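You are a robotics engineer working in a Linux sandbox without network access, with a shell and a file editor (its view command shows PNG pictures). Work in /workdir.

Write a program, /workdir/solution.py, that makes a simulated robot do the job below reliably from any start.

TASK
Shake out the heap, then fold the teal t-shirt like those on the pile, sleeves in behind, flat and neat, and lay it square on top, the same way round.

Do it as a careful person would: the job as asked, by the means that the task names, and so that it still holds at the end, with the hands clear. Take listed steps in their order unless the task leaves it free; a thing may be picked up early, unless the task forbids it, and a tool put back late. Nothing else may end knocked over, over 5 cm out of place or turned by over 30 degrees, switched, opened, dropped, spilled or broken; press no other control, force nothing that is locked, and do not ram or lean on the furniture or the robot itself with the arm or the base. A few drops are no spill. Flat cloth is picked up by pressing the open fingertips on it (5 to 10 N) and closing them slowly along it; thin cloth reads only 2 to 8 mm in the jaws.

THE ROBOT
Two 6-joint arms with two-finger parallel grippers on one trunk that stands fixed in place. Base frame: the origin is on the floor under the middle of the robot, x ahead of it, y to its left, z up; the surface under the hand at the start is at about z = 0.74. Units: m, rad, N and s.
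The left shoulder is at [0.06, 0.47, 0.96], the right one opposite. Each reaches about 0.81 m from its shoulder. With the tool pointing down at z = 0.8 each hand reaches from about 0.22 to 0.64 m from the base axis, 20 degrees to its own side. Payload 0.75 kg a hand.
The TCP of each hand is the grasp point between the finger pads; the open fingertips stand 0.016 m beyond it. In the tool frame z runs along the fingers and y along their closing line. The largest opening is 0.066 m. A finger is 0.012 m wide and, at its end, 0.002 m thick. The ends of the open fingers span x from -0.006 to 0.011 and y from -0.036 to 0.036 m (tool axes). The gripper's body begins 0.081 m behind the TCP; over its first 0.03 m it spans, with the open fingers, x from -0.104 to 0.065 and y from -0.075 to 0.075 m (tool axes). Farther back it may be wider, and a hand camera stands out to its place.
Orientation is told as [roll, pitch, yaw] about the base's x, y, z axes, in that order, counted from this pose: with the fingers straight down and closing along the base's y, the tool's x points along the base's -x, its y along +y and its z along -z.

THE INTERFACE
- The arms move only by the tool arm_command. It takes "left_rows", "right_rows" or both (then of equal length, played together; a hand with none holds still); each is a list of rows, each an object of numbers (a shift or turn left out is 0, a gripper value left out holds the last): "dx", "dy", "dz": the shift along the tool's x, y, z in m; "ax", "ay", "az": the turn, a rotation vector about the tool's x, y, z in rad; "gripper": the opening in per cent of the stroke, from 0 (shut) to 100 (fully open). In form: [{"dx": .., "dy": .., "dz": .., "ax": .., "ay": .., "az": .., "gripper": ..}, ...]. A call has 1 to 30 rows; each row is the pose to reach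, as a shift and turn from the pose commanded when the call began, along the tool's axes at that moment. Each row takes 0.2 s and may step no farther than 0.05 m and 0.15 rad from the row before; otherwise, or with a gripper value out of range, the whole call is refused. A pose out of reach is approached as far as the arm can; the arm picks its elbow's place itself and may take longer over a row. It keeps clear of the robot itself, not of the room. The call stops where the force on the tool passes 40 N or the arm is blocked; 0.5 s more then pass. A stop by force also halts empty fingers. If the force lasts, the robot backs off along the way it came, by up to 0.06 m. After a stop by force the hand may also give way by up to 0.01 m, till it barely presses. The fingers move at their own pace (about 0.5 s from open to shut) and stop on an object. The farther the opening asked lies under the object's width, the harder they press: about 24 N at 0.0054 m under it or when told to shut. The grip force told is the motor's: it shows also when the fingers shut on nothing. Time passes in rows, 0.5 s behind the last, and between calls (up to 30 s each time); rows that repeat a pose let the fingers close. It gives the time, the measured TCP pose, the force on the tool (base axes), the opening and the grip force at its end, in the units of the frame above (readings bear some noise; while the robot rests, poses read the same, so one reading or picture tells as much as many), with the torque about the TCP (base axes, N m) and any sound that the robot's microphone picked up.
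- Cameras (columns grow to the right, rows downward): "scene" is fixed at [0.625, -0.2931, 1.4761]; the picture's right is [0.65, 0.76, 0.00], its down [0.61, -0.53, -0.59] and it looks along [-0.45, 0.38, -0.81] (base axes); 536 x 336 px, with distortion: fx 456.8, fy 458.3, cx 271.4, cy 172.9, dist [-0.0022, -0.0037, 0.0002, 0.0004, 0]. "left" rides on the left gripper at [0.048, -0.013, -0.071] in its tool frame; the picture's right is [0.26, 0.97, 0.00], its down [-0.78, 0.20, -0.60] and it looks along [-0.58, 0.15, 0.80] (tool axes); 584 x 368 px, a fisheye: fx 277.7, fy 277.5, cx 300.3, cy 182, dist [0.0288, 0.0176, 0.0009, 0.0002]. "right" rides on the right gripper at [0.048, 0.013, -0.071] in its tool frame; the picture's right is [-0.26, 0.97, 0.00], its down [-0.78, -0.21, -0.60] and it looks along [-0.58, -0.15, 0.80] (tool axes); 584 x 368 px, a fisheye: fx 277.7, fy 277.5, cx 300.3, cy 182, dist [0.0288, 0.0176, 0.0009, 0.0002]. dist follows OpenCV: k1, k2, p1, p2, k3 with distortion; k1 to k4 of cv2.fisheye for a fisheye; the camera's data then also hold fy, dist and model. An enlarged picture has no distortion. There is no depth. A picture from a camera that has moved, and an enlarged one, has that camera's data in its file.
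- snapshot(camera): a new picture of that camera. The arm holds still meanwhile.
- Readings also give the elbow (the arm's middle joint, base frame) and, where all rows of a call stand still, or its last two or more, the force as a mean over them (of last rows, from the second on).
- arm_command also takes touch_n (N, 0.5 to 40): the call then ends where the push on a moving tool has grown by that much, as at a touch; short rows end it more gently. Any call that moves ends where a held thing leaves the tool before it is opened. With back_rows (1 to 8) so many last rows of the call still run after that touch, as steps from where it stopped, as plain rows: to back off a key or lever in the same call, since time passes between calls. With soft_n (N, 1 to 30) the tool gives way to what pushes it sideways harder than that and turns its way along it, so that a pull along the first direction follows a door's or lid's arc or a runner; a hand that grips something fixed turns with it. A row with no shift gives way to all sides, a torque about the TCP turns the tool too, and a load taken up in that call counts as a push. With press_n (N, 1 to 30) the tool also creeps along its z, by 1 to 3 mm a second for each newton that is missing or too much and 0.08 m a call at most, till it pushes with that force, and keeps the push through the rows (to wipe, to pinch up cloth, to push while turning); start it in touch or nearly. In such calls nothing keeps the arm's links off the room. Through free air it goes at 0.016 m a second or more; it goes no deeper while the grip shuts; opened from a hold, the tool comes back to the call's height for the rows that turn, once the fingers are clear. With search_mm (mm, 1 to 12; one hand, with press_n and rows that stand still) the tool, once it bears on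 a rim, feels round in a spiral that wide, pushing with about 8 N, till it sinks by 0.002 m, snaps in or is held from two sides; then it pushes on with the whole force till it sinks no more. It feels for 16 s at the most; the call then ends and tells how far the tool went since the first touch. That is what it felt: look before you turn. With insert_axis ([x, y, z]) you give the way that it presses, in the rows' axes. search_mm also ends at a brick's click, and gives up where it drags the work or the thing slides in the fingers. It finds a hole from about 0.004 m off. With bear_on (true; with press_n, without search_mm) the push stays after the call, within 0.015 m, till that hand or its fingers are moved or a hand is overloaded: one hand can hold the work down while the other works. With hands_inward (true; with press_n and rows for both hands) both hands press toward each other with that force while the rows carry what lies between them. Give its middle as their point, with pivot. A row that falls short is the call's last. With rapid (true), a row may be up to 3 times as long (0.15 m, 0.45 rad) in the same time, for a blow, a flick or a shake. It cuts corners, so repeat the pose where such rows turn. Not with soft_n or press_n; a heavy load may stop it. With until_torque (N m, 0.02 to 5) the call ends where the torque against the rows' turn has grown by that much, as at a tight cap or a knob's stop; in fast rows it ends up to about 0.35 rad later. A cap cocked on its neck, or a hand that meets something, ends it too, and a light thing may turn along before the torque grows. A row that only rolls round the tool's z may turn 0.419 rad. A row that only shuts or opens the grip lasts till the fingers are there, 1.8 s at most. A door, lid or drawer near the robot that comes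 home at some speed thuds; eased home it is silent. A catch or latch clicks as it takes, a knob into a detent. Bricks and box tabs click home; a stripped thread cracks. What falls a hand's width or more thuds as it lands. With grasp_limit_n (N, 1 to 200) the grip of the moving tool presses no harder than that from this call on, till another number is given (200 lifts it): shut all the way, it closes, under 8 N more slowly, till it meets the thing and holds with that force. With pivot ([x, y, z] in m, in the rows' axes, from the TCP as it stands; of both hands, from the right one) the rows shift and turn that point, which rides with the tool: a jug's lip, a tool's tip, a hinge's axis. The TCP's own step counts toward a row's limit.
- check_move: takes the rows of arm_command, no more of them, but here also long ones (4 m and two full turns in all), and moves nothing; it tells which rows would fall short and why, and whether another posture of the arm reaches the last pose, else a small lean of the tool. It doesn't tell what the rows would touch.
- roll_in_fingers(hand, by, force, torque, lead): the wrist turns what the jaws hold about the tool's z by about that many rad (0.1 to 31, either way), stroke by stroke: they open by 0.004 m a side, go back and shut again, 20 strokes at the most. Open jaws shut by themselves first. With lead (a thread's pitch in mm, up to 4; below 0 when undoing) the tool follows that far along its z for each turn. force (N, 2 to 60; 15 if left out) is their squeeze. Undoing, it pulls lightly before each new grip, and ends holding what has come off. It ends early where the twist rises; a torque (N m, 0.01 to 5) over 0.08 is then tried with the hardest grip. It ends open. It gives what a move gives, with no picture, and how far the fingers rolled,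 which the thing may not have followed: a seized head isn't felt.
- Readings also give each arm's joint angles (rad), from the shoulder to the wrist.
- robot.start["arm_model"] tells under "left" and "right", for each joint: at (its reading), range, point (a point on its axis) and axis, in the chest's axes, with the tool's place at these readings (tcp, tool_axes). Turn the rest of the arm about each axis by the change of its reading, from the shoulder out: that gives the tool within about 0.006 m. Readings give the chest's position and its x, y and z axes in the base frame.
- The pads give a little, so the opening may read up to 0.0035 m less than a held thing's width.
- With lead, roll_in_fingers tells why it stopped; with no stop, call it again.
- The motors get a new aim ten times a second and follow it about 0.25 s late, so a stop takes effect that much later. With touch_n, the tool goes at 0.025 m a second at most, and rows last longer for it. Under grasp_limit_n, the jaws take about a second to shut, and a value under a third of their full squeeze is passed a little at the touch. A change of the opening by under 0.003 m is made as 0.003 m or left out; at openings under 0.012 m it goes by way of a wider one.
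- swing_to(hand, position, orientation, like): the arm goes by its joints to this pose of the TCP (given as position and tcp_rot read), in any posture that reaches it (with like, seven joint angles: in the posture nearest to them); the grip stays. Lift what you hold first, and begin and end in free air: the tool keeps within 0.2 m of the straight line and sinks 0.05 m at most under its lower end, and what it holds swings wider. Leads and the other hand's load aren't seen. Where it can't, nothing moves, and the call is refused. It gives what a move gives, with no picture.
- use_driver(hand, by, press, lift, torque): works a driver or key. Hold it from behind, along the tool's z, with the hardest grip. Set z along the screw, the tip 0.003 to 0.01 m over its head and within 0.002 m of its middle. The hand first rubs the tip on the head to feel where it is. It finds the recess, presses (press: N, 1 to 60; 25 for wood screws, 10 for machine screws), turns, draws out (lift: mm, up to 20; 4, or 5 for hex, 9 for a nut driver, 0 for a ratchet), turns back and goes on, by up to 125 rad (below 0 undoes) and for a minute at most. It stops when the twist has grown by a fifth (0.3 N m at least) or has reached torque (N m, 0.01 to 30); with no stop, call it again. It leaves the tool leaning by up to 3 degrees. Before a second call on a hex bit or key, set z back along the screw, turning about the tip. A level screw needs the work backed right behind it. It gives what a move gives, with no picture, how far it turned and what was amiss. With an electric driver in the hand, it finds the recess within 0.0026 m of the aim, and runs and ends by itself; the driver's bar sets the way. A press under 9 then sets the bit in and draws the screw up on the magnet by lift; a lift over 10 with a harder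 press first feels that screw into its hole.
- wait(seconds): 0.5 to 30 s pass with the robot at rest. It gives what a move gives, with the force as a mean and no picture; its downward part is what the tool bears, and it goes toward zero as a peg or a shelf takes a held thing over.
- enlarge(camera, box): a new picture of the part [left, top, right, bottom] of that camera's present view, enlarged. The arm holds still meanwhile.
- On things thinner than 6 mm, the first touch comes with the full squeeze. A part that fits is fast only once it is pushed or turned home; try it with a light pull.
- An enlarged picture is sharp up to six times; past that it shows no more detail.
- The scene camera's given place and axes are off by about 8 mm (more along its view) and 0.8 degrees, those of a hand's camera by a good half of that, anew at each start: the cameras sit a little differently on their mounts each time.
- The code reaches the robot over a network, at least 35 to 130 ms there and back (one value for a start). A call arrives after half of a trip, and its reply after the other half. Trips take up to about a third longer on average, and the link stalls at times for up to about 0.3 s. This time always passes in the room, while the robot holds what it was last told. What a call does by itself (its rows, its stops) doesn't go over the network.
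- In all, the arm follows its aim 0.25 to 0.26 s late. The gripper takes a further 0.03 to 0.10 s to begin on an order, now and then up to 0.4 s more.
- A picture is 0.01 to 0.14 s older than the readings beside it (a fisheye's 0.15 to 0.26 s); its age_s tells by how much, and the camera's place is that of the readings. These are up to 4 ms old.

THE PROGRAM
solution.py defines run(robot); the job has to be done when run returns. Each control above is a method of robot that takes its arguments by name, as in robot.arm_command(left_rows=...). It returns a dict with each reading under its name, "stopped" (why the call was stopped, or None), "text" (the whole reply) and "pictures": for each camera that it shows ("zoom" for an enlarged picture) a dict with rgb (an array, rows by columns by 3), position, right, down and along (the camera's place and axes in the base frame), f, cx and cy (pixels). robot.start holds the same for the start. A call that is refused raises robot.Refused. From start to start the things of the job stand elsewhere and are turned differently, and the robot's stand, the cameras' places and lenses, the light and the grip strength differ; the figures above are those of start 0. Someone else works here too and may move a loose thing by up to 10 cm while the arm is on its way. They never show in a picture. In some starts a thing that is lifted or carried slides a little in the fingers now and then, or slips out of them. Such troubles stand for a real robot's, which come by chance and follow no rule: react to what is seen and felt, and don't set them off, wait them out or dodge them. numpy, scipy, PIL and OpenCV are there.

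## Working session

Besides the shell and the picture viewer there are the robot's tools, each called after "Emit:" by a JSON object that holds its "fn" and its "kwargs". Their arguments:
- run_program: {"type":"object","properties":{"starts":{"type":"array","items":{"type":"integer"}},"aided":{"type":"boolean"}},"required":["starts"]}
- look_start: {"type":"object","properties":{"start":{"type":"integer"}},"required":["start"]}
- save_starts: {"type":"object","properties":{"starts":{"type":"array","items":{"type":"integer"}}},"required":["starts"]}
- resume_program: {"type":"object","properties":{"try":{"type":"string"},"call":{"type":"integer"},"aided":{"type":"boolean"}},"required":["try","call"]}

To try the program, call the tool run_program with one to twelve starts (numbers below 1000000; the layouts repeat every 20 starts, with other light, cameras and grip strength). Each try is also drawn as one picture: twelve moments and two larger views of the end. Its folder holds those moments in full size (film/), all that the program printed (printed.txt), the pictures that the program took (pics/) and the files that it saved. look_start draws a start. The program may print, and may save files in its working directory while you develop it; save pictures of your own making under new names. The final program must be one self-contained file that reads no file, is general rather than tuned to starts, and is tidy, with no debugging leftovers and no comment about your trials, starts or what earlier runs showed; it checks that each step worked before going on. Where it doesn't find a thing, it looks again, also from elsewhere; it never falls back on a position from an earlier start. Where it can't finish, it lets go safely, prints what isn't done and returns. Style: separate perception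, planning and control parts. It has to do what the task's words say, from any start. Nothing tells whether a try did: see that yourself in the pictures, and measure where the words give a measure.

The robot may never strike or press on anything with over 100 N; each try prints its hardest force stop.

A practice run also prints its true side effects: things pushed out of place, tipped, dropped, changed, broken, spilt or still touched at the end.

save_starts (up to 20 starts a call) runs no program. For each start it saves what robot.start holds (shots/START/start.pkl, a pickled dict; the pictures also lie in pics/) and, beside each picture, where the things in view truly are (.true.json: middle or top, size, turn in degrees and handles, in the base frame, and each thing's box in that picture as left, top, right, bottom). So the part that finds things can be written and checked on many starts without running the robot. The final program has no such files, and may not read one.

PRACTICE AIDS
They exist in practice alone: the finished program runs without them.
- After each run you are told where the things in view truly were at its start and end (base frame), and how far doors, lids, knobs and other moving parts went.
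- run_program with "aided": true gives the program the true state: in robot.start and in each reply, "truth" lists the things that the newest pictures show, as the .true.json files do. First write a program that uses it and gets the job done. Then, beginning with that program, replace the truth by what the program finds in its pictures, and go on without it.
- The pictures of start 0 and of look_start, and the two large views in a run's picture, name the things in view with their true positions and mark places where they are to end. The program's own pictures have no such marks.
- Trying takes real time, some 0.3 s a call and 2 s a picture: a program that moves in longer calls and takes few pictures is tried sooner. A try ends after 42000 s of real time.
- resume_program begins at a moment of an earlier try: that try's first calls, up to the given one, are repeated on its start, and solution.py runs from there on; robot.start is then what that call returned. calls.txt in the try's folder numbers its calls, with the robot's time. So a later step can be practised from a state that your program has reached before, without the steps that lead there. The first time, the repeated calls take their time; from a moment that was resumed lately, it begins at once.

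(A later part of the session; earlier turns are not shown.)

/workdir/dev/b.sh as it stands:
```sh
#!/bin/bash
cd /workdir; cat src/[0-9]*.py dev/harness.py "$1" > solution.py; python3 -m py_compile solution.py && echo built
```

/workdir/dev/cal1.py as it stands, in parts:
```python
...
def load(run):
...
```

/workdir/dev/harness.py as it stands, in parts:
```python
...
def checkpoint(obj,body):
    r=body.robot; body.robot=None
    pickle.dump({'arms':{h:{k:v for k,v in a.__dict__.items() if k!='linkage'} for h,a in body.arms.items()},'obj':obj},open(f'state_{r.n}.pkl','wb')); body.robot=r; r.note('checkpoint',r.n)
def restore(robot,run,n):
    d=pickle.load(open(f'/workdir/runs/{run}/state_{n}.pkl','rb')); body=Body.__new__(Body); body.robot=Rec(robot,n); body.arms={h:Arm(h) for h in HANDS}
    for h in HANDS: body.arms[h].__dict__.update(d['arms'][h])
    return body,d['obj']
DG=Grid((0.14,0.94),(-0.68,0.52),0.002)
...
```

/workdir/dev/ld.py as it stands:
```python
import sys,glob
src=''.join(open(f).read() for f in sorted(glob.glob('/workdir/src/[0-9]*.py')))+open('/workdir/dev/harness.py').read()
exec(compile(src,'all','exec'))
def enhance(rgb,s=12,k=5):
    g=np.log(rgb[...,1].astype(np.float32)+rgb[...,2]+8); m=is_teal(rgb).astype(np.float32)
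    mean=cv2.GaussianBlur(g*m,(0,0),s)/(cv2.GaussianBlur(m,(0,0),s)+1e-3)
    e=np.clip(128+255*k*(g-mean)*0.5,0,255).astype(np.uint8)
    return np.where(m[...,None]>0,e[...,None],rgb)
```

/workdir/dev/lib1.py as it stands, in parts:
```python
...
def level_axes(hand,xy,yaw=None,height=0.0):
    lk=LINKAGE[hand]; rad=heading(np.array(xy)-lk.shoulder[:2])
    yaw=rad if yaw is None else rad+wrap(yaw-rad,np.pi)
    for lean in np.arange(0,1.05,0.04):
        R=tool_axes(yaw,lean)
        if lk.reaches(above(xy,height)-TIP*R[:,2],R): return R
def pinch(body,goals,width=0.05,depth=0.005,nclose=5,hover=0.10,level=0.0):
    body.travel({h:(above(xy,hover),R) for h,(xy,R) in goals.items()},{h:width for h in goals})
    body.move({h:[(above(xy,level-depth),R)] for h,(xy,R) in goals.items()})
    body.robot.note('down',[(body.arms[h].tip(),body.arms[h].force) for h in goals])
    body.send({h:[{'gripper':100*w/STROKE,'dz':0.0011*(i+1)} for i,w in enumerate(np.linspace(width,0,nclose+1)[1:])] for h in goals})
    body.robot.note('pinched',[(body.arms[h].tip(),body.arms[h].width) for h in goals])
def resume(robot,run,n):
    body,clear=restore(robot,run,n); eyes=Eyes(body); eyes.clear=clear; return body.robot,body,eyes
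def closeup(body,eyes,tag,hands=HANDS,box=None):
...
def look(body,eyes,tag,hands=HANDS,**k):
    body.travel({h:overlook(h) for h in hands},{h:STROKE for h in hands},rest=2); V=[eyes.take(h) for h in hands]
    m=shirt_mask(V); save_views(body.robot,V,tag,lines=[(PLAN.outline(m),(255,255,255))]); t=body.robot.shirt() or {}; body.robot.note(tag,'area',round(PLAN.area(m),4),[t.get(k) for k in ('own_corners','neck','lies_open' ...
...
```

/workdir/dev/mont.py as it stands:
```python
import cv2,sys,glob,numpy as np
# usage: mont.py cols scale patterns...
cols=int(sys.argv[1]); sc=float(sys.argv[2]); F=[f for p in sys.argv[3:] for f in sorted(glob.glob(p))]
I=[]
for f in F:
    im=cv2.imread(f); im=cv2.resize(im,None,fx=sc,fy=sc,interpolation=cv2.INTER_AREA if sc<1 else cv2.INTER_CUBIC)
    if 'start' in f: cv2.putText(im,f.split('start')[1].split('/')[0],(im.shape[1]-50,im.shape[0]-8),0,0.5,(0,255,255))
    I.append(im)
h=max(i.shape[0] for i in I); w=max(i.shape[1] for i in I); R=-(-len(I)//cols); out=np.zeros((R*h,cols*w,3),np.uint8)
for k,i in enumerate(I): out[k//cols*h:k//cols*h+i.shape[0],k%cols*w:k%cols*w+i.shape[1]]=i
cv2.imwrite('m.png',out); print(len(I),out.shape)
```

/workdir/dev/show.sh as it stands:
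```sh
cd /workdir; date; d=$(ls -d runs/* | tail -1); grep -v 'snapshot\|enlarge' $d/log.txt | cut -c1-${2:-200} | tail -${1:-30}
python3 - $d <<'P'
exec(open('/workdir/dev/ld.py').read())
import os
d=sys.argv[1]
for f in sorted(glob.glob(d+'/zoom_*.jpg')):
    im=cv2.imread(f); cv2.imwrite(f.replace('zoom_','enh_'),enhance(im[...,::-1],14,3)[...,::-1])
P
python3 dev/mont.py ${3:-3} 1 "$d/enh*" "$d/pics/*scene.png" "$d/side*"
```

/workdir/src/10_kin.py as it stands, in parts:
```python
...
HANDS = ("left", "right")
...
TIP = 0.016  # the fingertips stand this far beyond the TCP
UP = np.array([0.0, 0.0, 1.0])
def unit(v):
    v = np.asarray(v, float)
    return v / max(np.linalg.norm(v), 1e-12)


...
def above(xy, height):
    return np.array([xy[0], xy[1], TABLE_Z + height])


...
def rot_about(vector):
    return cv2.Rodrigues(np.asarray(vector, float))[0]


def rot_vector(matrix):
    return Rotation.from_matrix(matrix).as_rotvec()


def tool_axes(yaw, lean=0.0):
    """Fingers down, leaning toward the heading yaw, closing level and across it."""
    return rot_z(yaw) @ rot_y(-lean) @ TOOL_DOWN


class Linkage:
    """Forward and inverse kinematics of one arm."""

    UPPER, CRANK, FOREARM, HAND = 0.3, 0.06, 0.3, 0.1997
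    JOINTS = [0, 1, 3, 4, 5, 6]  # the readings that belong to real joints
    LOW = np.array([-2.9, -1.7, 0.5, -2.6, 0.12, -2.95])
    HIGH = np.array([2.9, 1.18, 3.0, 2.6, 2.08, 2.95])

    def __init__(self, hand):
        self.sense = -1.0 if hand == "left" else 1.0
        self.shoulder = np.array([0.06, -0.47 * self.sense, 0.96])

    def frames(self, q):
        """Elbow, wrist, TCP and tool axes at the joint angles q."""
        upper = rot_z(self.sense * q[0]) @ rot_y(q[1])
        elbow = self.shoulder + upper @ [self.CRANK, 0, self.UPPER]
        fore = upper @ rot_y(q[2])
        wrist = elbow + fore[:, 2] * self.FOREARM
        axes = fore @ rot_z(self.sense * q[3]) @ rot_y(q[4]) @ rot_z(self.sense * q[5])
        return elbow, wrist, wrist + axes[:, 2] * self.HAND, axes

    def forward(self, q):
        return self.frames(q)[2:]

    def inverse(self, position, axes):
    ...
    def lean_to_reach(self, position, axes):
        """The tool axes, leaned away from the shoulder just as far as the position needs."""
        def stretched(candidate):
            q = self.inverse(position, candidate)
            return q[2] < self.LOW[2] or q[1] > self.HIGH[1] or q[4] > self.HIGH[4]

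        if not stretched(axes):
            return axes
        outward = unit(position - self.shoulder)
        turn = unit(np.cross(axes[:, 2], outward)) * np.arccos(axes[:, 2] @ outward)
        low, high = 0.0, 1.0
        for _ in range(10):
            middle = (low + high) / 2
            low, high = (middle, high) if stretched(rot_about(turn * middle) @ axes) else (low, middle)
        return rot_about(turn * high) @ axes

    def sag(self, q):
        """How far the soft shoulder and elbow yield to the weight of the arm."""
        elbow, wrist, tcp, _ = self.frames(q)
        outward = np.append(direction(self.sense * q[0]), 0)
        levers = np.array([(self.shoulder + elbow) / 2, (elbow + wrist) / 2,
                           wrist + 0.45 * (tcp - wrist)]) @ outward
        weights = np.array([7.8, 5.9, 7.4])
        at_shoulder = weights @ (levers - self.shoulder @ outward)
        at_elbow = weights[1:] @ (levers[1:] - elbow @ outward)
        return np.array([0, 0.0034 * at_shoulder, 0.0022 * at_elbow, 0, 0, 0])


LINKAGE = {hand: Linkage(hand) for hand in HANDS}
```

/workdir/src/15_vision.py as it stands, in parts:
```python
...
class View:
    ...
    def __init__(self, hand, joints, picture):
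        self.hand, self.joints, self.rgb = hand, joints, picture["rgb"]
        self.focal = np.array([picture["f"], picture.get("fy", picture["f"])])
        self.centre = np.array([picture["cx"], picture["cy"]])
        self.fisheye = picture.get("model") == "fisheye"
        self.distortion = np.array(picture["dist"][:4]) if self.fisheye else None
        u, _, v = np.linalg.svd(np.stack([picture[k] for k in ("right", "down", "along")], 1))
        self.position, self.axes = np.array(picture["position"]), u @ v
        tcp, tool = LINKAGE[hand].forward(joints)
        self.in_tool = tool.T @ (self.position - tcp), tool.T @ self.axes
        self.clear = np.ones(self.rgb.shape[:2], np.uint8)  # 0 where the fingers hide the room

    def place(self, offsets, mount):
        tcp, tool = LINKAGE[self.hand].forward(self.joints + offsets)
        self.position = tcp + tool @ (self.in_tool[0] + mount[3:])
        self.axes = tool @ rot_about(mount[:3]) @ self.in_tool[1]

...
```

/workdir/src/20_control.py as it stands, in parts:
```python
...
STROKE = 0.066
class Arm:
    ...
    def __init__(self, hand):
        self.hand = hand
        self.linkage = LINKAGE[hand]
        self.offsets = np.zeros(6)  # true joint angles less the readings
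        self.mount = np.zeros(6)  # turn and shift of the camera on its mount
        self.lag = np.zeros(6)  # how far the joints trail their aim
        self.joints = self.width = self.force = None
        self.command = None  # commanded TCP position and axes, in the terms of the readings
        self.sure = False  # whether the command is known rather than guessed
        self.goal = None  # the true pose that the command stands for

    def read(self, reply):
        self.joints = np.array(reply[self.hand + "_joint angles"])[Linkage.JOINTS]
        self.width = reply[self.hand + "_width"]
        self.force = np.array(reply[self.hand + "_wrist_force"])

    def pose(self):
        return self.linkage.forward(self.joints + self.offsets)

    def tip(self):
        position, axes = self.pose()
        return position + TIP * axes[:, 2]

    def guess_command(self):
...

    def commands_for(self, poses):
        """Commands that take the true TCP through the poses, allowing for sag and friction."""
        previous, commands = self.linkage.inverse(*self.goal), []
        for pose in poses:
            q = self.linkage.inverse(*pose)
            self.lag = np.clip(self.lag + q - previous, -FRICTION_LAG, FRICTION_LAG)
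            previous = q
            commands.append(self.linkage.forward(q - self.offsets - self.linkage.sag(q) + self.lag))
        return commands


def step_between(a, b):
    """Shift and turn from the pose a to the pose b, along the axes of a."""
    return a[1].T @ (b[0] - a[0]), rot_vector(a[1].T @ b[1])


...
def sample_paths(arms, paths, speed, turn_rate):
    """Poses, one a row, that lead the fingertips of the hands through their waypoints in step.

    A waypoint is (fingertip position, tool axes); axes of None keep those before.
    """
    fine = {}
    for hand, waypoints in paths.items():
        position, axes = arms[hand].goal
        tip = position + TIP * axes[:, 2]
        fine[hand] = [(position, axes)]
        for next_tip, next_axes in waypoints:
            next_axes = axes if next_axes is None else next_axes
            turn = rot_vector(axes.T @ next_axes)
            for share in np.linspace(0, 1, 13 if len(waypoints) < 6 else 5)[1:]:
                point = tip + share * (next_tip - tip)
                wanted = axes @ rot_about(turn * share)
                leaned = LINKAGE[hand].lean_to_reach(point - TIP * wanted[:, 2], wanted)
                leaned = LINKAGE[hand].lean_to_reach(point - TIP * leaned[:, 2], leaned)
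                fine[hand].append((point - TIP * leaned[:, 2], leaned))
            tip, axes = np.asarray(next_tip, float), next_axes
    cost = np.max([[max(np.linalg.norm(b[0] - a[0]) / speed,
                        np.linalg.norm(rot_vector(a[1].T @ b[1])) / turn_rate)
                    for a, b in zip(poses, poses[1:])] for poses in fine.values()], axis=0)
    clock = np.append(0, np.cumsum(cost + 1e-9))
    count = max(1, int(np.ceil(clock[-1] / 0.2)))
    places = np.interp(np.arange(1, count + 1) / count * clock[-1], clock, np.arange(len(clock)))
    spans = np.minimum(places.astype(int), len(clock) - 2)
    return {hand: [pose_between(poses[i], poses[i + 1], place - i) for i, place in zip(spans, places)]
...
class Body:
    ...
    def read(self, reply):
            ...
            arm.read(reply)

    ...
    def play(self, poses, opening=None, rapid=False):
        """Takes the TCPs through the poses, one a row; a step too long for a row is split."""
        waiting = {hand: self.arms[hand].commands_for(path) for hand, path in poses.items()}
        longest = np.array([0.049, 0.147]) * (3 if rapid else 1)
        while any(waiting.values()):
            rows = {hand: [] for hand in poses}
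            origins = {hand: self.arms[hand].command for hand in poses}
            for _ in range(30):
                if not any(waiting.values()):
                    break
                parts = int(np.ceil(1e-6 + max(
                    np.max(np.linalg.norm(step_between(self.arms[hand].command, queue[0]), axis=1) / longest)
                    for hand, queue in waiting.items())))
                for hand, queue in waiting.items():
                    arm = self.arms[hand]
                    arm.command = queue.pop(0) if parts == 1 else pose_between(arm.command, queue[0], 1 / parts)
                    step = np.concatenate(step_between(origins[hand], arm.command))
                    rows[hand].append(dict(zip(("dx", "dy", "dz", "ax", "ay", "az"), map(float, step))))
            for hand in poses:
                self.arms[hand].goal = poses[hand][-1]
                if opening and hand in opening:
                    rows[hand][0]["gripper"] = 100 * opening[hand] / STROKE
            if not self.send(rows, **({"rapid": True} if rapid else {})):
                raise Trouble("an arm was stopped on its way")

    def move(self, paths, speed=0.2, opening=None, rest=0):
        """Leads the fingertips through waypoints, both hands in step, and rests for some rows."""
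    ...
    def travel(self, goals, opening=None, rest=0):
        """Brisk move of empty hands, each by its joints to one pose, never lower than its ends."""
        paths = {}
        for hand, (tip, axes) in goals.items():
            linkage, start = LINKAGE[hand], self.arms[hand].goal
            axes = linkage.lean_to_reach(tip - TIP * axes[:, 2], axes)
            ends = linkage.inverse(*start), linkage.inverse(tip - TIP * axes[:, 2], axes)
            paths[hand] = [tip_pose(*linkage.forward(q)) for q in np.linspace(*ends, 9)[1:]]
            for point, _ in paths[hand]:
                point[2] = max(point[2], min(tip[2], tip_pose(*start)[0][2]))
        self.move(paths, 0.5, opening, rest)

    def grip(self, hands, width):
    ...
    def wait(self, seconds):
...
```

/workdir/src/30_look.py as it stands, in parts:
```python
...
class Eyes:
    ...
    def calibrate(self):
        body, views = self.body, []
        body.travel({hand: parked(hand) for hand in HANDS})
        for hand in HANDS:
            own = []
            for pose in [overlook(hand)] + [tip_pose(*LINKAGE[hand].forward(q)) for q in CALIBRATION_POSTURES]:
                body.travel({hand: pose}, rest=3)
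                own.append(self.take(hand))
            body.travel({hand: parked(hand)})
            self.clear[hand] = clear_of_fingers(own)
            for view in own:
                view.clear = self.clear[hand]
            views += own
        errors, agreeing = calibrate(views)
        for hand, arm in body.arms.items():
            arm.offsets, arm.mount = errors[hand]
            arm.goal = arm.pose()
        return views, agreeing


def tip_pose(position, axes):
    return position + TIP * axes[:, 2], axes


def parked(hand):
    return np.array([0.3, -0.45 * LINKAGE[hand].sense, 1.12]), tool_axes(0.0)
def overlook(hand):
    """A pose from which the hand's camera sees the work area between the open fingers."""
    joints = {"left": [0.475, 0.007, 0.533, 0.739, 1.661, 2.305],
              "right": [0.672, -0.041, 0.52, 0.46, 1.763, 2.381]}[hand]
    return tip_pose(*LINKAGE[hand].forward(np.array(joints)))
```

```bash
cd /workdir; python3 - <<'E'
import json,glob,numpy as np
for s in range(20):
    T=[t for f in glob.glob(f'shots/{s}/pics/*.true.json') for t in json.load(open(f))['things'] if 'folded' in t['name']]
    if not T: print(s,'none'); continue
    t=max(T,key=lambda t:t['centre'][2]); a=np.radians(t['yaw']+90); u=np.array([np.cos(a),np.sin(a)]); n=np.array([-u[1],u[0]]); c=np.array(t['centre'][:2])
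    print(s,c,round(t['yaw']+90),t['size'],'near right',np.round(c-0.115*u-0.095*n,3),'far right',np.round(c+0.115*u-0.095*n,3))
# refactor to fingertip poses
s=open('src/10_kin.py').read()
s=s.replace("UPPER, CRANK, FOREARM, HAND = 0.3, 0.06, 0.3, 0.1997","UPPER, CRANK, FOREARM, HAND = 0.3, 0.06, 0.3, 0.1997 + TIP")
s=s.replace('"""Forward and inverse kinematics of one arm."""','"""Kinematics of one arm. A pose is the place of the fingertips and the tool axes."""')
s=s.replace("Elbow, wrist, TCP and tool axes","Elbow, wrist, fingertips and tool axes").replace("elbow, wrist, tcp, _ =","elbow, wrist, tip, _ =").replace("0.45 * (tcp - wrist)","0.417 * (tip - wrist)")
s=s.replace("HIGH = np.array([2.9, 1.18,","HIGH = np.array([2.9, 1.19,").replace("LOW = np.array([-2.9, -1.7, 0.5,","LOW = np.array([-2.9, -1.7, 0.5,")
a=s.index("        outward = unit(position - self.shoulder)"); b=s.index("    def sag")
s=s[:a]+'''        outward = unit(position - self.shoulder)
        turn = unit(np.cross(axes[:, 2], outward)) * np.arccos(axes[:, 2] @ outward)
        low, high = 0.0, next((share for share in np.arange(0.1, 0.95, 0.1)
                               if not stretched(rot_about(turn * share) @ axes)), 0.7)
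        for _ in range(8):
            middle = (low + high) / 2
            low, high = (middle, high) if stretched(rot_about(turn * middle) @ axes) else (low, middle)
        return rot_about(turn * high) @ axes

'''+s[b:]
open('src/10_kin.py','w').write(s)
s=open('src/15_vision.py').read(); s=s.replace("tcp, tool","tip, tool").replace("position - tcp","position - tip").replace("= tcp + tool","= tip + tool"); open('src/15_vision.py','w').write(s)
s=open('src/20_control.py').read()
s=s.replace('''        position, axes = self.pose()
        return position + TIP * axes[:, 2]
''','''        return self.pose()[0]
''').replace("commanded TCP position and axes","the commanded pose").replace("take the true TCP through","take the true fingertips through")
s=s.replace('''    """Shift and turn from the pose a to the pose b, along the axes of a."""
    return a[1].T @ (b[0] - a[0]), rot_vector(a[1].T @ b[1])''','''    """Shift of the TCP and turn from the pose a to the pose b, along the axes of a."""
    shift = b[0] - a[0] - TIP * (b[1][:, 2] - a[1][:, 2])
    return a[1].T @ shift, rot_vector(a[1].T @ b[1])''')
s=s.replace('''        position, axes = arms[hand].goal
        tip = position + TIP * axes[:, 2]
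        fine[hand] = [(position, axes)]''','''        tip, axes = arms[hand].goal
        fine[hand] = [(tip, axes)]''')
s=s.replace('''                wanted = axes @ rot_about(turn * share)
                leaned = LINKAGE[hand].lean_to_reach(point - TIP * wanted[:, 2], wanted)
                leaned = LINKAGE[hand].lean_to_reach(point - TIP * leaned[:, 2], leaned)
                fine[hand].append((point - TIP * leaned[:, 2], leaned))
''','''                fine[hand].append((point, LINKAGE[hand].lean_to_reach(point, axes @ rot_about(turn * share))))
''')
s=s.replace("Takes the TCPs through","Takes the hands through")
s=s.replace('''            axes = linkage.lean_to_reach(tip - TIP * axes[:, 2], axes)
            ends = linkage.inverse(*start), linkage.inverse(tip - TIP * axes[:, 2], axes)
            paths[hand] = [tip_pose(*linkage.forward(q)) for q in np.linspace(*ends, 9)[1:]]''','''            ends = linkage.inverse(*start), linkage.inverse(tip, linkage.lean_to_reach(tip, axes))
            paths[hand] = [linkage.forward(q) for q in np.linspace(*ends, 9)[1:]]''').replace("tip_pose(*start)[0][2]","start[0][2]")
open('src/20_control.py','w').write(s)
s=open('src/30_look.py').read()
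s=s.replace("tip_pose(*LINKAGE[hand].forward(q))","LINKAGE[hand].forward(q)").replace("tip_pose(*LINKAGE[hand].forward(np.array(joints)))","LINKAGE[hand].forward(np.array(joints))").replace('''def tip_pose(position, axes):
    return position + TIP * axes[:, 2], axes


''','')
open('src/30_look.py','w').write(s)
s=open('dev/lib1.py').read(); s=s.replace("above(xy,height)-TIP*R[:,2]","above(xy,height)"); open('dev/lib1.py','w').write(s)
s=open('dev/harness.py').read()
s=s.replace("'obj':obj}","'obj':obj,'tip':True}").replace("    return body,d['obj']","""    if not d.get('tip'):
        for a in body.arms.values(): a.command,a.goal=[(p+TIP*R[:,2],R) for p,R in (a.command,a.goal)]
    return body,d['obj']""")
open('dev/harness.py','w').write(s)
E
grep -n "tip_pose\|TIP" src/*.py dev/lib1.py
cat dev/lib1.py > dev/e.py; cat >> dev/e.py <<'E'
def run(robot):
    r,body,eyes=resume(robot,'011_start5',152); B=(0.22,0.72,-0.3,0.2); r.n=156
    body.read(r.wait(seconds=0.5))
    for h in HANDS: body.arms[h].guess_command()
    body.grip(HANDS,0.025); body.move({h:[(body.arms[h].goal[0]+UP*0.08,None)] for h in HANDS})
    V,m=look(body,eyes,'f2'); closeup(body,eyes,'f2',box=B); checkpoint(eyes.clear,body)
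E
dev/b.sh dev/e.py
```

```text
0 [0.411 0.292] 15 [0.189, 0.229, 0.021] near right [0.325 0.17 ] far right [0.547 0.23 ]
1 [0.454 0.253] 8 [0.189, 0.229, 0.021] near right [0.353 0.143] far right [0.581 0.175]
2 [0.479 0.263] -17 [0.189, 0.229, 0.021] near right [0.341 0.206] far right [0.561 0.139]
3 [0.474 0.243] 25 [0.189, 0.229, 0.021] near right [0.41  0.108] far right [0.618 0.206]
4 [0.432 0.277] 19 [0.189, 0.229, 0.021] near right [0.354 0.15 ] far right [0.572 0.225]
5 [0.475 0.277] -4 [0.189, 0.229, 0.021] near right [0.354 0.19 ] far right [0.583 0.174]
6 [0.469 0.288] -3 [0.189, 0.229, 0.021] near right [0.349 0.199] far right [0.579 0.187]
7 [0.422 0.251] -11 [0.189, 0.229, 0.021] near right [0.291 0.18 ] far right [0.517 0.136]
8 [0.437 0.271] -14 [0.189, 0.229, 0.021] near right [0.302 0.207] far right [0.526 0.151]
9 [0.392 0.261] 5 [0.189, 0.229, 0.021] near right [0.286 0.156] far right [0.515 0.176]
10 [0.453 0.283] 31 [0.189, 0.229, 0.021] near right [0.403 0.142] far right [0.601 0.261]
11 [0.416 0.291] 13 [0.189, 0.229, 0.021] near right [0.325 0.173] far right [0.549 0.224]
12 [0.446 0.287] -4 [0.189, 0.229, 0.021] near right [0.325 0.2  ] far right [0.554 0.184]
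13 [0.429 0.278] -15 [0.189, 0.229, 0.021] near right [0.293 0.216] far right [0.515 0.156]
14 [0.411 0.252] 8 [0.189, 0.229, 0.021] near right [0.31  0.142] far right [0.538 0.174]
15 [0.473 0.252] -16 [0.189, 0.229, 0.021] near right [0.336 0.192] far right [0.557 0.129]
16 [0.426 0.275] -22 [0.189, 0.229, 0.021] near right [0.284 0.23 ] far right [0.497 0.144]
17 [0.477 0.297] -9 [0.189, 0.229, 0.021] near right [0.349 0.221] far right [0.576 0.185]
18 [0.454 0.284] 25 [0.189, 0.229, 0.021] near right [0.39  0.149] far right [0.598 0.247]
19 [0.475 0.303] 0 [0.189, 0.229, 0.021] near right [0.36  0.208] far right [0.59  0.208]
src/10_kin.py:21:TIP = 0.016  # the fingertips stand this far beyond the TCP
src/10_kin.py:77:    UPPER, CRANK, FOREARM, HAND = 0.3, 0.06, 0.3, 0.1997 + TIP
src/20_control.py:53:    shift = b[0] - a[0] - TIP * (b[1][:, 2] - a[1][:, 2])
built
```

Emit:
{"fn": "resume_program", "kwargs": {"try": "014_start5", "call": 156, "aided": true}}

```text
start 5: the program ran to its end; ended at 252 s after 10 calls; force stops 0; side effects: none; picture: runs/015_start5/film.png
truly, at the start (base frame, m): teal t-shirt middle [0.475, -0.086, 0.771], its own corners (two of the hem, then the upper outer ends) [[0.466, -0.126, 0.741], [0.447, -0.076, 0.742], [0.463, 0.034, 0.741], [0.531, -0.123, 0.741]], the middle of its top edge [0.475, -0.062, 0.783], 20% lying open; folded teal t-shirt middle [0.475, 0.277, 0.771], turned -94.0 degrees; folded teal t-shirt middle [0.485, 0.276, 0.75], turned -97.0 degrees
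truly, at the end (base frame, m): teal t-shirt middle [0.484, -0.069, 0.749], its own corners (two of the hem, then the upper outer ends) [[0.279, -0.098, 0.762], [0.265, -0.059, 0.758], [0.582, -0.024, 0.761], [0.559, -0.109, 0.765]], the middle of its top edge [0.683, -0.055, 0.742], 47% lying open
```

```bash
cd /workdir; dev/show.sh 32 230 1
```

```text
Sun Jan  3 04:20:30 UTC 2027
157 wait t=246.8 real=13 seconds=0.5 
158 arm_command t=247.8 real=14  | l n=1 [0.5628, -0.0449, 0.7722] F=[0.7, 1.1, 2.5] w=0.0252 | r n=1 [0.2866, -0.0314, 0.7612] F=[-0.3, 1.5, 7.6] w=0.0238 
159 arm_command t=249.0 real=12  | l n=3 [0.5585, -0.0406, 0.8227] F=[2.1, -1.3, -1.2] w=0.0252 | r n=3 [0.2818, -0.0408, 0.8207] F=[-0.4, -0.7, -1.8] w=0.0249 
160 arm_command t=251.6 real=8 rapid=True | l n=10 [0.3018, 0.1886, 1.4131] F=[0.3, -0.7, -0.9] w=0.0655 | r n=10 [0.2702, -0.1911, 1.4042] F=[-1.1, -0.8, -3.3] w=0.0655 
  # f2 area 0.0687 [[[0.279, -0.098, 0.762], [0.265, -0.059, 0.758], [0.582, -0.024, 0.761], [0.559, -0.109, 0.765]], [0.683, -0.055, 0.742], 0.47, 0.789]
  # checkpoint 166
1 (500, 500, 3)
```

View /workdir/m.png

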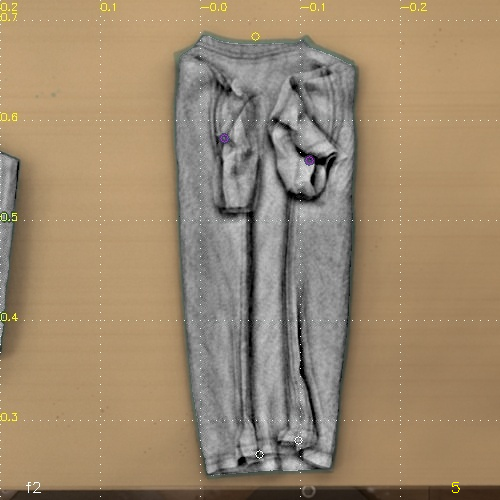

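```bash
cd /workdir; cat dev/lib1.py > dev/e.py; cat >> dev/e.py <<'E'
def run(robot):
    r,body,eyes=resume(robot,'015_start5',166); B=(0.2,0.6,-0.27,0.13)
    a=np.array([0.607,0.017]); b=np.array([0.607,-0.146])
    RL=level_axes('left',a); RR=tool_axes(0.6,0.55)
    body.travel({'left':(above(a+[0,0.03],0.1),RL)},{'left':0.04})
    body.travel({'right':(above(b-[0,0.03],0.1),RR)},{'right':0.04})
    pinch(body,{'left':(a,RL),'right':(b,RR)},0.04,hover=0.06)
    yc=-0.064; d=0.178; EL=tool_axes(-1.0,0.6); ER=tool_axes(1.0,0.6)
    K=[(0.6,0.04,0.1),(0.55,0.13,0.3),(0.47,0.17,0.5)]
    P=lambda K:{h:[(above([x,yc+s*d/2],z),R0@rot_about(rot_vector(R0.T@R1)*t)) for x,z,t in K] for h,s,R0,R1 in(('left',1,RL,EL),('right',-1,RR,ER))}
    body.move(P(K),0.15,rest=1); r.snapshot(camera='scene')
    body.move(P([(0.39,0.12,0.7),(0.33,0.05,0.9),(0.315,0.025,1)]),0.15,rest=1); r.snapshot(camera='scene')
    body.grip(HANDS,0.025); body.move({h:[(body.arms[h].goal[0]+[0,s*0.03,0.02],None),(body.arms[h].goal[0]+[0,s*0.06,0.08],None)] for h,s in (('left',1),('right',-1))})
    V,m=look(body,eyes,'h'); closeup(body,eyes,'h',box=B); r.snapshot(camera='scene'); checkpoint(eyes.clear,body)
E
dev/b.sh dev/e.py
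```

```text
built
```

Emit:
{"fn": "resume_program", "kwargs": {"try": "015_start5", "call": 166, "aided": true}}

```text
start 5: the program ran to its end; ended at 272 s after 19 calls; force stops 0; side effects: none; picture: runs/016_start5/film.png
truly, at the start (base frame, m): teal t-shirt middle [0.475, -0.086, 0.771], its own corners (two of the hem, then the upper outer ends) [[0.466, -0.126, 0.741], [0.447, -0.076, 0.742], [0.463, 0.034, 0.741], [0.531, -0.123, 0.741]], the middle of its top edge [0.475, -0.062, 0.783], 20% lying open; folded teal t-shirt middle [0.475, 0.277, 0.771], turned -94.0 degrees; folded teal t-shirt middle [0.485, 0.276, 0.75], turned -97.0 degrees
truly, at the end (base frame, m): teal t-shirt middle [0.351, -0.073, 0.759], its own corners (two of the hem, then the upper outer ends) [[0.301, -0.1, 0.752], [0.278, -0.056, 0.748], [0.275, -0.019, 0.776], [0.303, -0.087, 0.75]], the middle of its top edge [0.405, -0.07, 0.765], 22% lying open
```

```bash
cd /workdir; dev/show.sh 32 330 2
```

```text
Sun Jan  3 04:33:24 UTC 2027
167 arm_command t=254.6 real=1 rapid=True | l n=8 [0.5932, 0.0484, 0.8342] F=[1.0, -0.3, 1.2] w=0.0395 
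168 arm_command t=256.7 real=1 rapid=True | r n=8 [0.5989, -0.1855, 0.8401] F=[0.3, 0.6, 0.2] w=0.0395 
169 arm_command t=257.6 real=0 rapid=True | l n=1 [0.5891, 0.0183, 0.7934] F=[-4.7, 4.0, 0.4] w=0.0395 | r n=1 [0.5954, -0.1541, 0.7981] F=[-3.3, -2.4, 1.2] w=0.0395 
170 arm_command t=258.6 real=4  | l n=2 [0.6001, 0.0083, 0.7626] F=[-5.0, 3.1, 17.2] w=0.0395 | r n=2 [0.6057, -0.1461, 0.7612] F=[-6.1, -3.6, 16.3] w=0.0395 
  # down [(array([0.607, 0.006, 0.748]), array([-5. ,  3.1, 17.2])), (array([ 0.616, -0.148,  0.747]), array([-6.1, -3.6, 16.3]))]
171 arm_command t=260.2 real=11  | l n=5 [0.5984, 0.0012, 0.7628] F=[-2.6, -0.7, 14.2] w=0.0056 | r n=5 [0.6075, -0.1384, 0.7606] F=[-6.6, -3.0, 18.1] w=0.0031 left hand out of reach, approached as far as the arm can: row 5 (row 5: joint 2 at its end (1 is at the shoulder); short by 0.003 m and 0.0 rad)
  # pinched [(array([ 0.606, -0.002,  0.748]), 0.0056), (array([ 0.617, -0.139,  0.746]), 0.0031)]
172 arm_command t=262.7 real=16  | l n=9 [0.4616, 0.0341, 0.8917] F=[2.6, -4.6, -1.2] w=0.002 | r n=9 [0.4584, -0.1622, 0.8986] F=[3.6, 3.5, -0.5] w=0.0028 
174 arm_command t=265.6 real=18  | l n=8 [0.3117, 0.0285, 0.7828] F=[-0.3, -1.2, 0.5] w=0.002 | r n=8 [0.3075, -0.1604, 0.7771] F=[1.8, 1.7, 1.9] w=0.0028 
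176 arm_command t=266.6 real=7  | l n=1 [0.3116, 0.0291, 0.7814] F=[1.1, -1.3, 0.2] w=0.0249 | r n=1 [0.3059, -0.1613, 0.776] F=[0.2, 1.4, 0.9] w=0.0249 
177 arm_command t=268.3 real=10  | l n=3 [0.3137, 0.0903, 0.8613] F=[1.3, -2.4, -1.7] w=0.0249 | r n=3 [0.31, -0.2216, 0.8572] F=[0.7, 1.2, -1.5] w=0.0249 
178 arm_command t=270.9 real=1 rapid=True | l n=10 [0.2945, 0.2031, 1.4307] F=[0.4, 0.8, -1.7] w=0.0661 | r n=10 [0.2598, -0.2089, 1.4172] F=[-1.1, -1.3, -5.6] w=0.0661 
  # h area 0.0305 [[[0.301, -0.1, 0.752], [0.278, -0.056, 0.748], [0.275, -0.019, 0.776], [0.303, -0.087, 0.75]], [0.405, -0.07, 0.765], 0.22, 0.813]
  # checkpoint 185
4 (800, 1072, 3)
```

View /workdir/m.png

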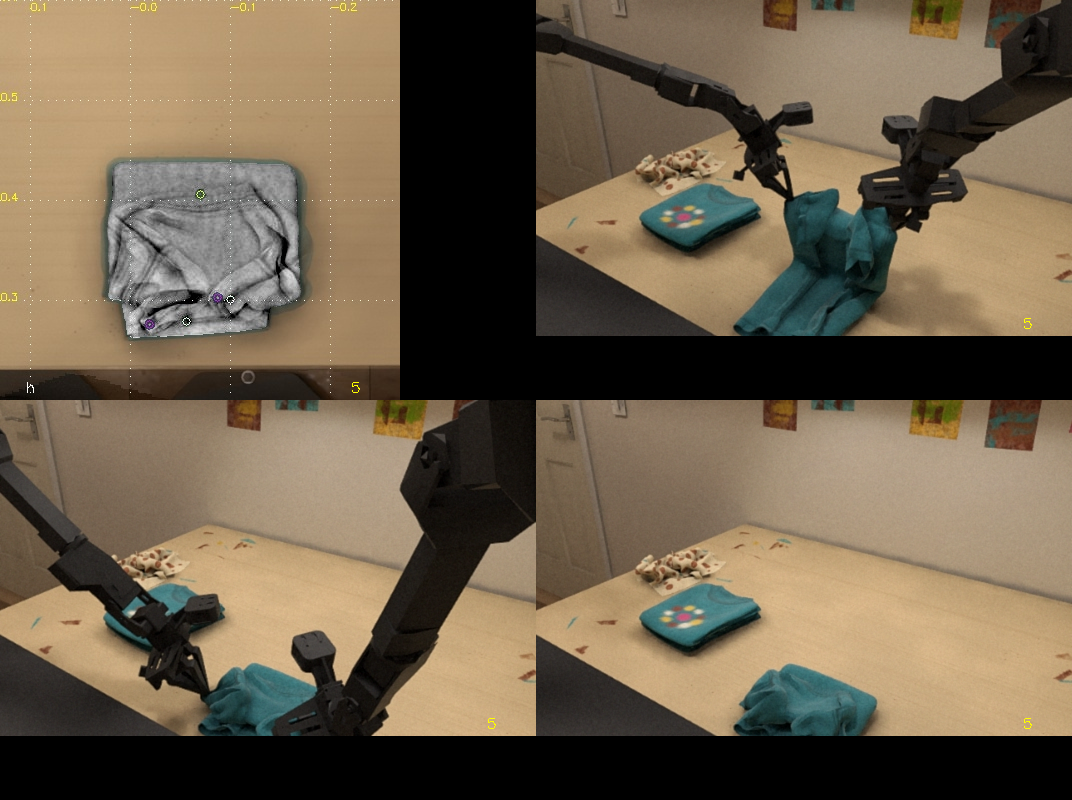

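```bash
cd /workdir; cat dev/lib1.py > dev/e.py; cat >> dev/e.py <<'E'
def run(robot):
    r,body,eyes=resume(robot,'015_start5',166); B=(0.35,0.75,-0.27,0.13)
    a=np.array([0.272,-0.068]); R=tool_axes(0.0,0.5)
    pinch(body,{'right':(a,R)},0.066,hover=0.07)
    body.move({'right':[(above([x,-0.065],z),tool_axes(0,l)) for x,z,l in((0.285,0.06,0.4),(0.36,0.16,0.1),(0.46,0.19,0),(0.55,0.13,0),(0.615,0.05,0))]},0.15,rest=1); r.snapshot(camera='scene')
    body.grip(['right'],0.04); body.move({'right':[(body.arms['right'].goal[0]+[0.0,-0.01,0.08],None)]})
    V,m=look(body,eyes,'h'); closeup(body,eyes,'h',box=B); r.snapshot(camera='scene'); checkpoint(eyes.clear,body)
E
dev/b.sh dev/e.py; python3 - <<'E'
exec(open('/workdir/solution.py').read())
for h,p,y in (('left',[0.47,-0.065],-1.57),('left',[0.47,-0.065],-1.3),('left',[0.47,-0.065],0)): R=level_axes(h,p,y); print(None if R is None else np.degrees(np.arccos(-R[2,2])))
print(LINKAGE['right'].inverse(above([0.272,-0.068],0),tool_axes(0,0.5)))
E
```

```text
built
34.37746770784939
27.50197416627952
None
[ 1.307  0.647  1.819 -0.798  0.703  1.936]
```

Emit:
{"fn": "resume_program", "kwargs": {"try": "015_start5", "call": 166, "aided": true}}

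```text
start 5: the program crashed; ended at 255 s after 2 calls; force stops 0; side effects: none; picture: runs/017_start5/film.png
truly, at the start (base frame, m): teal t-shirt middle [0.475, -0.086, 0.771], its own corners (two of the hem, then the upper outer ends) [[0.466, -0.126, 0.741], [0.447, -0.076, 0.742], [0.463, 0.034, 0.741], [0.531, -0.123, 0.741]], the middle of its top edge [0.475, -0.062, 0.783], 20% lying open; folded teal t-shirt middle [0.475, 0.277, 0.771], turned -94.0 degrees; folded teal t-shirt middle [0.485, 0.276, 0.75], turned -97.0 degrees
truly, at the end (base frame, m): teal t-shirt middle [0.484, -0.069, 0.749], its own corners (two of the hem, then the upper outer ends) [[0.279, -0.098, 0.762], [0.265, -0.059, 0.758], [0.582, -0.024, 0.761], [0.559, -0.109, 0.765]], the middle of its top edge [0.683, -0.055, 0.742], 47% lying open; folded teal t-shirt middle [0.475, 0.277, 0.771], turned -94.0 degrees; folded teal t-shirt middle [0.485, 0.276, 0.75], turned -97.0 degrees
Traceback (most recent call last):
  File "solution.py", line 722, in run
    pinch(body,{'right':(a,R)},0.066,hover=0.07)
    ~~~~~^^^^^^^^^^^^^^^^^^^^^^^^^^^^^^^^^^^^^^^
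  File "solution.py", line 632, in pinch
    body.move({h:[(above(xy,level-depth),R)] for h,(xy,R) in goals.items()})
    ~~~~~~~~~^^^^^^^^^^^^^^^^^^^^^^^^^^^^^^^^^^^^^^^^^^^^^^^^^^^^^^^^^^^^^^^
  File "solution.py", line 495, in move
    self.play({hand: path + [path[-1]] * rest for hand, path in poses.items()}, opening, rapid)
    ~~~~~~~~~^^^^^^^^^^^^^^^^^^^^^^^^^^^^^^^^^^^^^^^^^^^^^^^^^^^^^^^^^^^^^^^^^^^^^^^^^^^^^^^^^^
  File "solution.py", line 489, in play
    raise Trouble("an arm was stopped on its way")
<run_path>.Trouble: an arm was stopped on its way
```

```bash
cd /workdir; dev/show.sh 32 330 3
```

```text
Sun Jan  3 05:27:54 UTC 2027
167 arm_command t=254.3 real=1 rapid=True | r n=7 [0.262, -0.07, 0.8161] F=[-0.1, 0.7, 0.8] w=0.0655 
168 arm_command t=255.0 real=1  | r n=2 [0.2621, -0.0716, 0.8004] F=[1.2, 0.4, 1.3] w=0.0655 right hand out of reach, approached as far as the arm can: row 1 (row 1: the arm would meet the robot's body; short by 0.024 m and 0.0 rad)Traceback (most recent call last):
  File "/workdir/dev/mont.py", line 9, in <module>
    h=max(i.shape[0] for i in I); w=max(i.shape[1] for i in I); R=-(-len(I)//cols); out=np.zeros((R*h,cols*w,3),np.uint8)
ValueError: max() iterable argument is empty
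```

View /workdir/m.png

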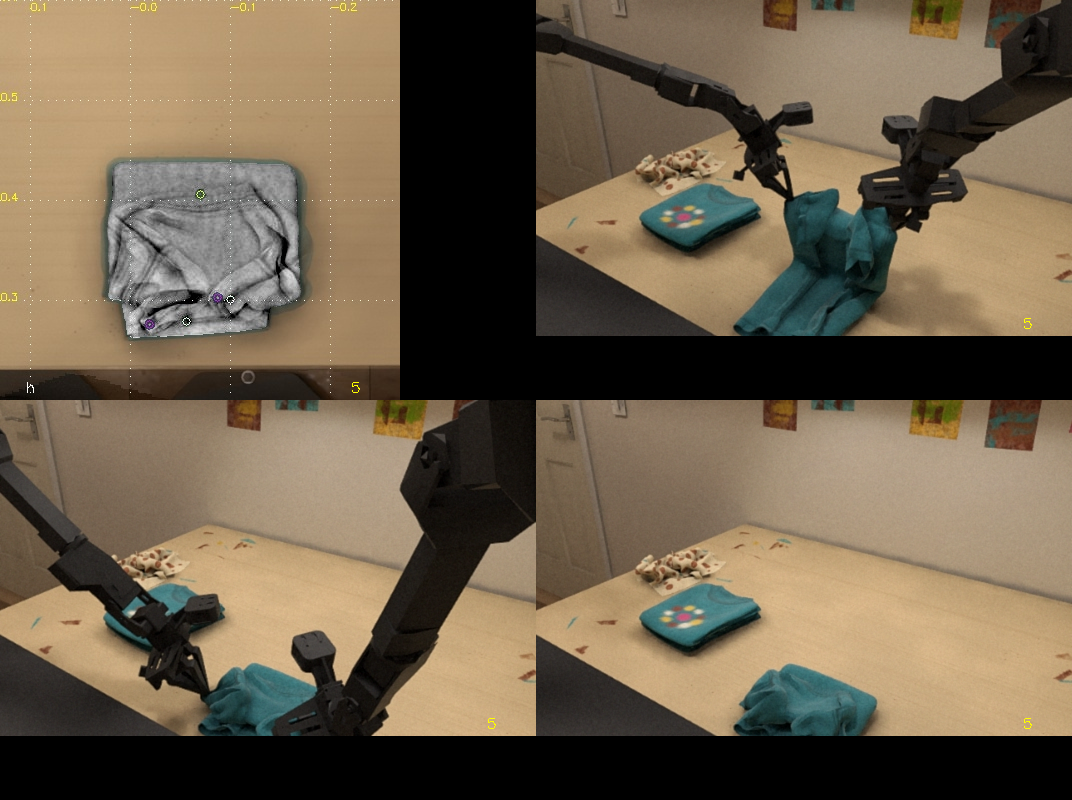

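```bash
cd /workdir; sed -i 's/R=tool_axes(0.0,0.5)/R=tool_axes(0.0,0.0)/; s/(0.285,0.06,0.4),(0.36,0.16,0.1)/(0.285,0.06,0),(0.36,0.16,0)/' dev/e.py; dev/b.sh dev/e.py; sed -i 's/^cd \/workdir; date;/cd \/workdir; rm -f m.png; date;/' dev/show.sh
```

```text
built
```

Emit:
{"fn": "resume_program", "kwargs": {"try": "015_start5", "call": 166, "aided": true}}

```text
start 5: the program ran to its end; ended at 267 s after 15 calls; force stops 0; side effects: none; picture: runs/018_start5/film.png
truly, at the start (base frame, m): teal t-shirt middle [0.475, -0.086, 0.771], its own corners (two of the hem, then the upper outer ends) [[0.466, -0.126, 0.741], [0.447, -0.076, 0.742], [0.463, 0.034, 0.741], [0.531, -0.123, 0.741]], the middle of its top edge [0.475, -0.062, 0.783], 20% lying open; folded teal t-shirt middle [0.475, 0.277, 0.771], turned -94.0 degrees; folded teal t-shirt middle [0.485, 0.276, 0.75], turned -97.0 degrees
truly, at the end (base frame, m): teal t-shirt middle [0.574, -0.066, 0.757], its own corners (two of the hem, then the upper outer ends) [[0.688, -0.078, 0.771], [0.605, -0.061, 0.766], [0.598, -0.022, 0.754], [0.566, -0.114, 0.763]], the middle of its top edge [0.683, -0.059, 0.742], 24% lying open
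```

```bash
cd /workdir; dev/show.sh 32 330 3
```

```text
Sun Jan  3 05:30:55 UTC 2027
167 arm_command t=254.5 real=2 rapid=True | r n=7 [0.2736, -0.0762, 0.8135] F=[0.6, 0.8, 1.2] w=0.0655 
168 arm_command t=255.4 real=5  | r n=2 [0.2747, -0.0734, 0.7596] F=[-3.1, -7.6, 29.8] w=0.0658 
  # down [(array([ 0.273, -0.075,  0.743]), array([-3.1, -7.6, 29.8]))]
169 arm_command t=257.1 real=16  | r n=5 [0.2779, -0.0686, 0.7594] F=[-1.8, -4.5, 32.7] w=0.0067 
  # pinched [(array([ 0.277, -0.07 ,  0.743]), 0.0067)]
170 arm_command t=261.3 real=57  | r n=18 [0.6059, -0.0754, 0.7826] F=[-5.6, -4.0, 1.8] w=0.0064 
172 arm_command t=262.4 real=15  | r n=1 [0.6075, -0.0741, 0.7832] F=[1.9, 2.1, 1.5] w=0.0403 
173 arm_command t=263.6 real=16  | r n=3 [0.6081, -0.0837, 0.8566] F=[-1.9, -0.1, -1.8] w=0.0403 
174 arm_command t=265.9 real=8 rapid=True | l n=9 [0.3018, 0.1887, 1.4131] F=[0.5, -1.1, -1.0] w=0.0655 | r n=9 [0.2713, -0.1929, 1.3969] F=[2.2, 1.6, 2.3] w=0.0661 
  # h area 0.0321 [[[0.688, -0.078, 0.771], [0.605, -0.061, 0.766], [0.598, -0.022, 0.754], [0.566, -0.114, 0.763]], [0.683, -0.059, 0.742], 0.24, 0.801]
  # checkpoint 181
3 (400, 1608, 3)
```

View /workdir/m.png

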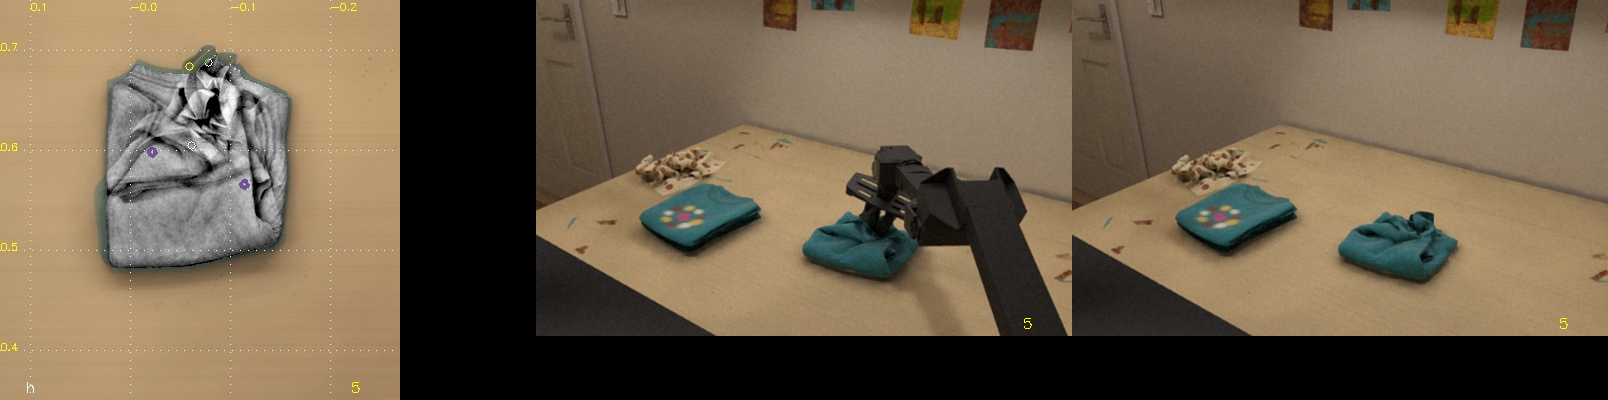

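```bash
cd /workdir; cat dev/lib1.py > dev/e.py; cat >> dev/e.py <<'E'
def run(robot):
    r,body,eyes=resume(robot,'018_start5',181); B=(0.3,0.7,0.07,0.47)
    a=np.array([0.497,-0.058]); R=level_axes('left',a,-1.45)
    pinch(body,{'left':(a,R)},0.055,hover=0.08,depth=-0.004)
    body.move({'left':[(above([0.5,-0.056],0.04),R),(above([0.58,-0.04],0.17),R),(above([0.58,0.0],0.27),tool_axes(-1.5)),(above([0.56,0.1],0.32),tool_axes(-0.7))]},0.18,rest=1); r.snapshot(camera='scene')
    E=tool_axes(1.5)
    body.move({'left':[(above([0.58,0.2],0.32),tool_axes(0.4)),(above([0.585,0.27],0.30),E)]},0.18,rest=3); r.snapshot(camera='scene')
    body.move({'left':[(above([0.585,0.27],0.255),E),(above([0.53,0.274],0.22),E),(above([0.46,0.278],0.15),E)]},0.12); r.snapshot(camera='scene')
    body.move({'left':[(above([0.375,0.284],0.07),E)]},0.12,rest=1); r.snapshot(camera='scene')
    body.grip(['left'],0.04); body.move({'left':[(body.arms['left'].goal[0]+[-0.01,0,0.08],None)]})
    body.travel({h:overlook(h) for h in HANDS},{h:STROKE for h in HANDS},rest=2); closeup(body,eyes,'p',box=B); r.snapshot(camera='scene'); checkpoint(eyes.clear,body)
E
dev/b.sh dev/e.py
```

```text
built
```

Emit:
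{"fn": "resume_program", "kwargs": {"try": "018_start5", "call": 181, "aided": true}}

```text
start 5: the program ran to its end; ended at 290 s after 19 calls; force stops 0; side effects: none; picture: runs/019_start5/film.png
truly, at the start (base frame, m): teal t-shirt middle [0.475, -0.086, 0.771], its own corners (two of the hem, then the upper outer ends) [[0.466, -0.126, 0.741], [0.447, -0.076, 0.742], [0.463, 0.034, 0.741], [0.531, -0.123, 0.741]], the middle of its top edge [0.475, -0.062, 0.783], 20% lying open; folded teal t-shirt middle [0.475, 0.277, 0.771], turned -94.0 degrees; folded teal t-shirt middle [0.485, 0.276, 0.75], turned -97.0 degrees
truly, at the end (base frame, m): teal t-shirt middle [0.477, 0.258, 0.801], its own corners (two of the hem, then the upper outer ends) [[0.571, 0.233, 0.784], [0.516, 0.199, 0.801], [0.473, 0.226, 0.81], [0.621, 0.327, 0.763]], the middle of its top edge [0.545, 0.233, 0.785], 25% lying open
```

```bash
cd /workdir; dev/show.sh 32 230 3
```

```text
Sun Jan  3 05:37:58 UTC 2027
182 arm_command t=269.0 real=2 rapid=True | l n=8 [0.4854, -0.0513, 0.8125] F=[0.3, -0.2, 1.1] w=0.0546 
183 arm_command t=270.0 real=9  | l n=2 [0.4922, -0.0595, 0.7635] F=[-4.0, 4.4, 14.0] w=0.0543 
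  # down [(array([ 0.493, -0.066,  0.75 ]), array([-4. ,  4.4, 14. ]))]
184 arm_command t=272.1 real=33  | l n=5 [0.4999, -0.06, 0.7629] F=[-3.7, 5.0, 15.8] w=0.0073 
  # pinched [(array([ 0.501, -0.067,  0.75 ]), 0.0073)]
185 arm_command t=276.1 real=44  | l n=17 [0.557, 0.0939, 1.0497] F=[5.0, -3.7, 0.9] w=0.0039 
187 arm_command t=281.0 real=57  | l n=21 [0.586, 0.2597, 1.0366] F=[-3.1, 0.7, -0.7] w=0.0036 
189 arm_command t=283.5 real=32  | l n=9 [0.4609, 0.2721, 0.8861] F=[2.9, -1.3, -0.9] w=0.0036 
191 arm_command t=285.3 real=26  | l n=6 [0.3758, 0.2801, 0.8104] F=[3.7, -0.6, 0.9] w=0.0036 
193 arm_command t=286.4 real=12  | l n=1 [0.3743, 0.2801, 0.8098] F=[2.7, -1.2, -0.5] w=0.0398 
194 arm_command t=287.6 real=11  | l n=3 [0.3663, 0.2796, 0.8881] F=[-0.2, -0.3, -0.6] w=0.0398 
195 arm_command t=289.7 real=2 rapid=True | l n=8 [0.3048, 0.1839, 1.408] F=[-0.1, -0.2, -1.1] w=0.0658 | r n=8 [0.2704, -0.1934, 1.3982] F=[2.5, 0.5, 3.7] w=0.0661 
  # checkpoint 200
7 (1200, 1608, 3)
```

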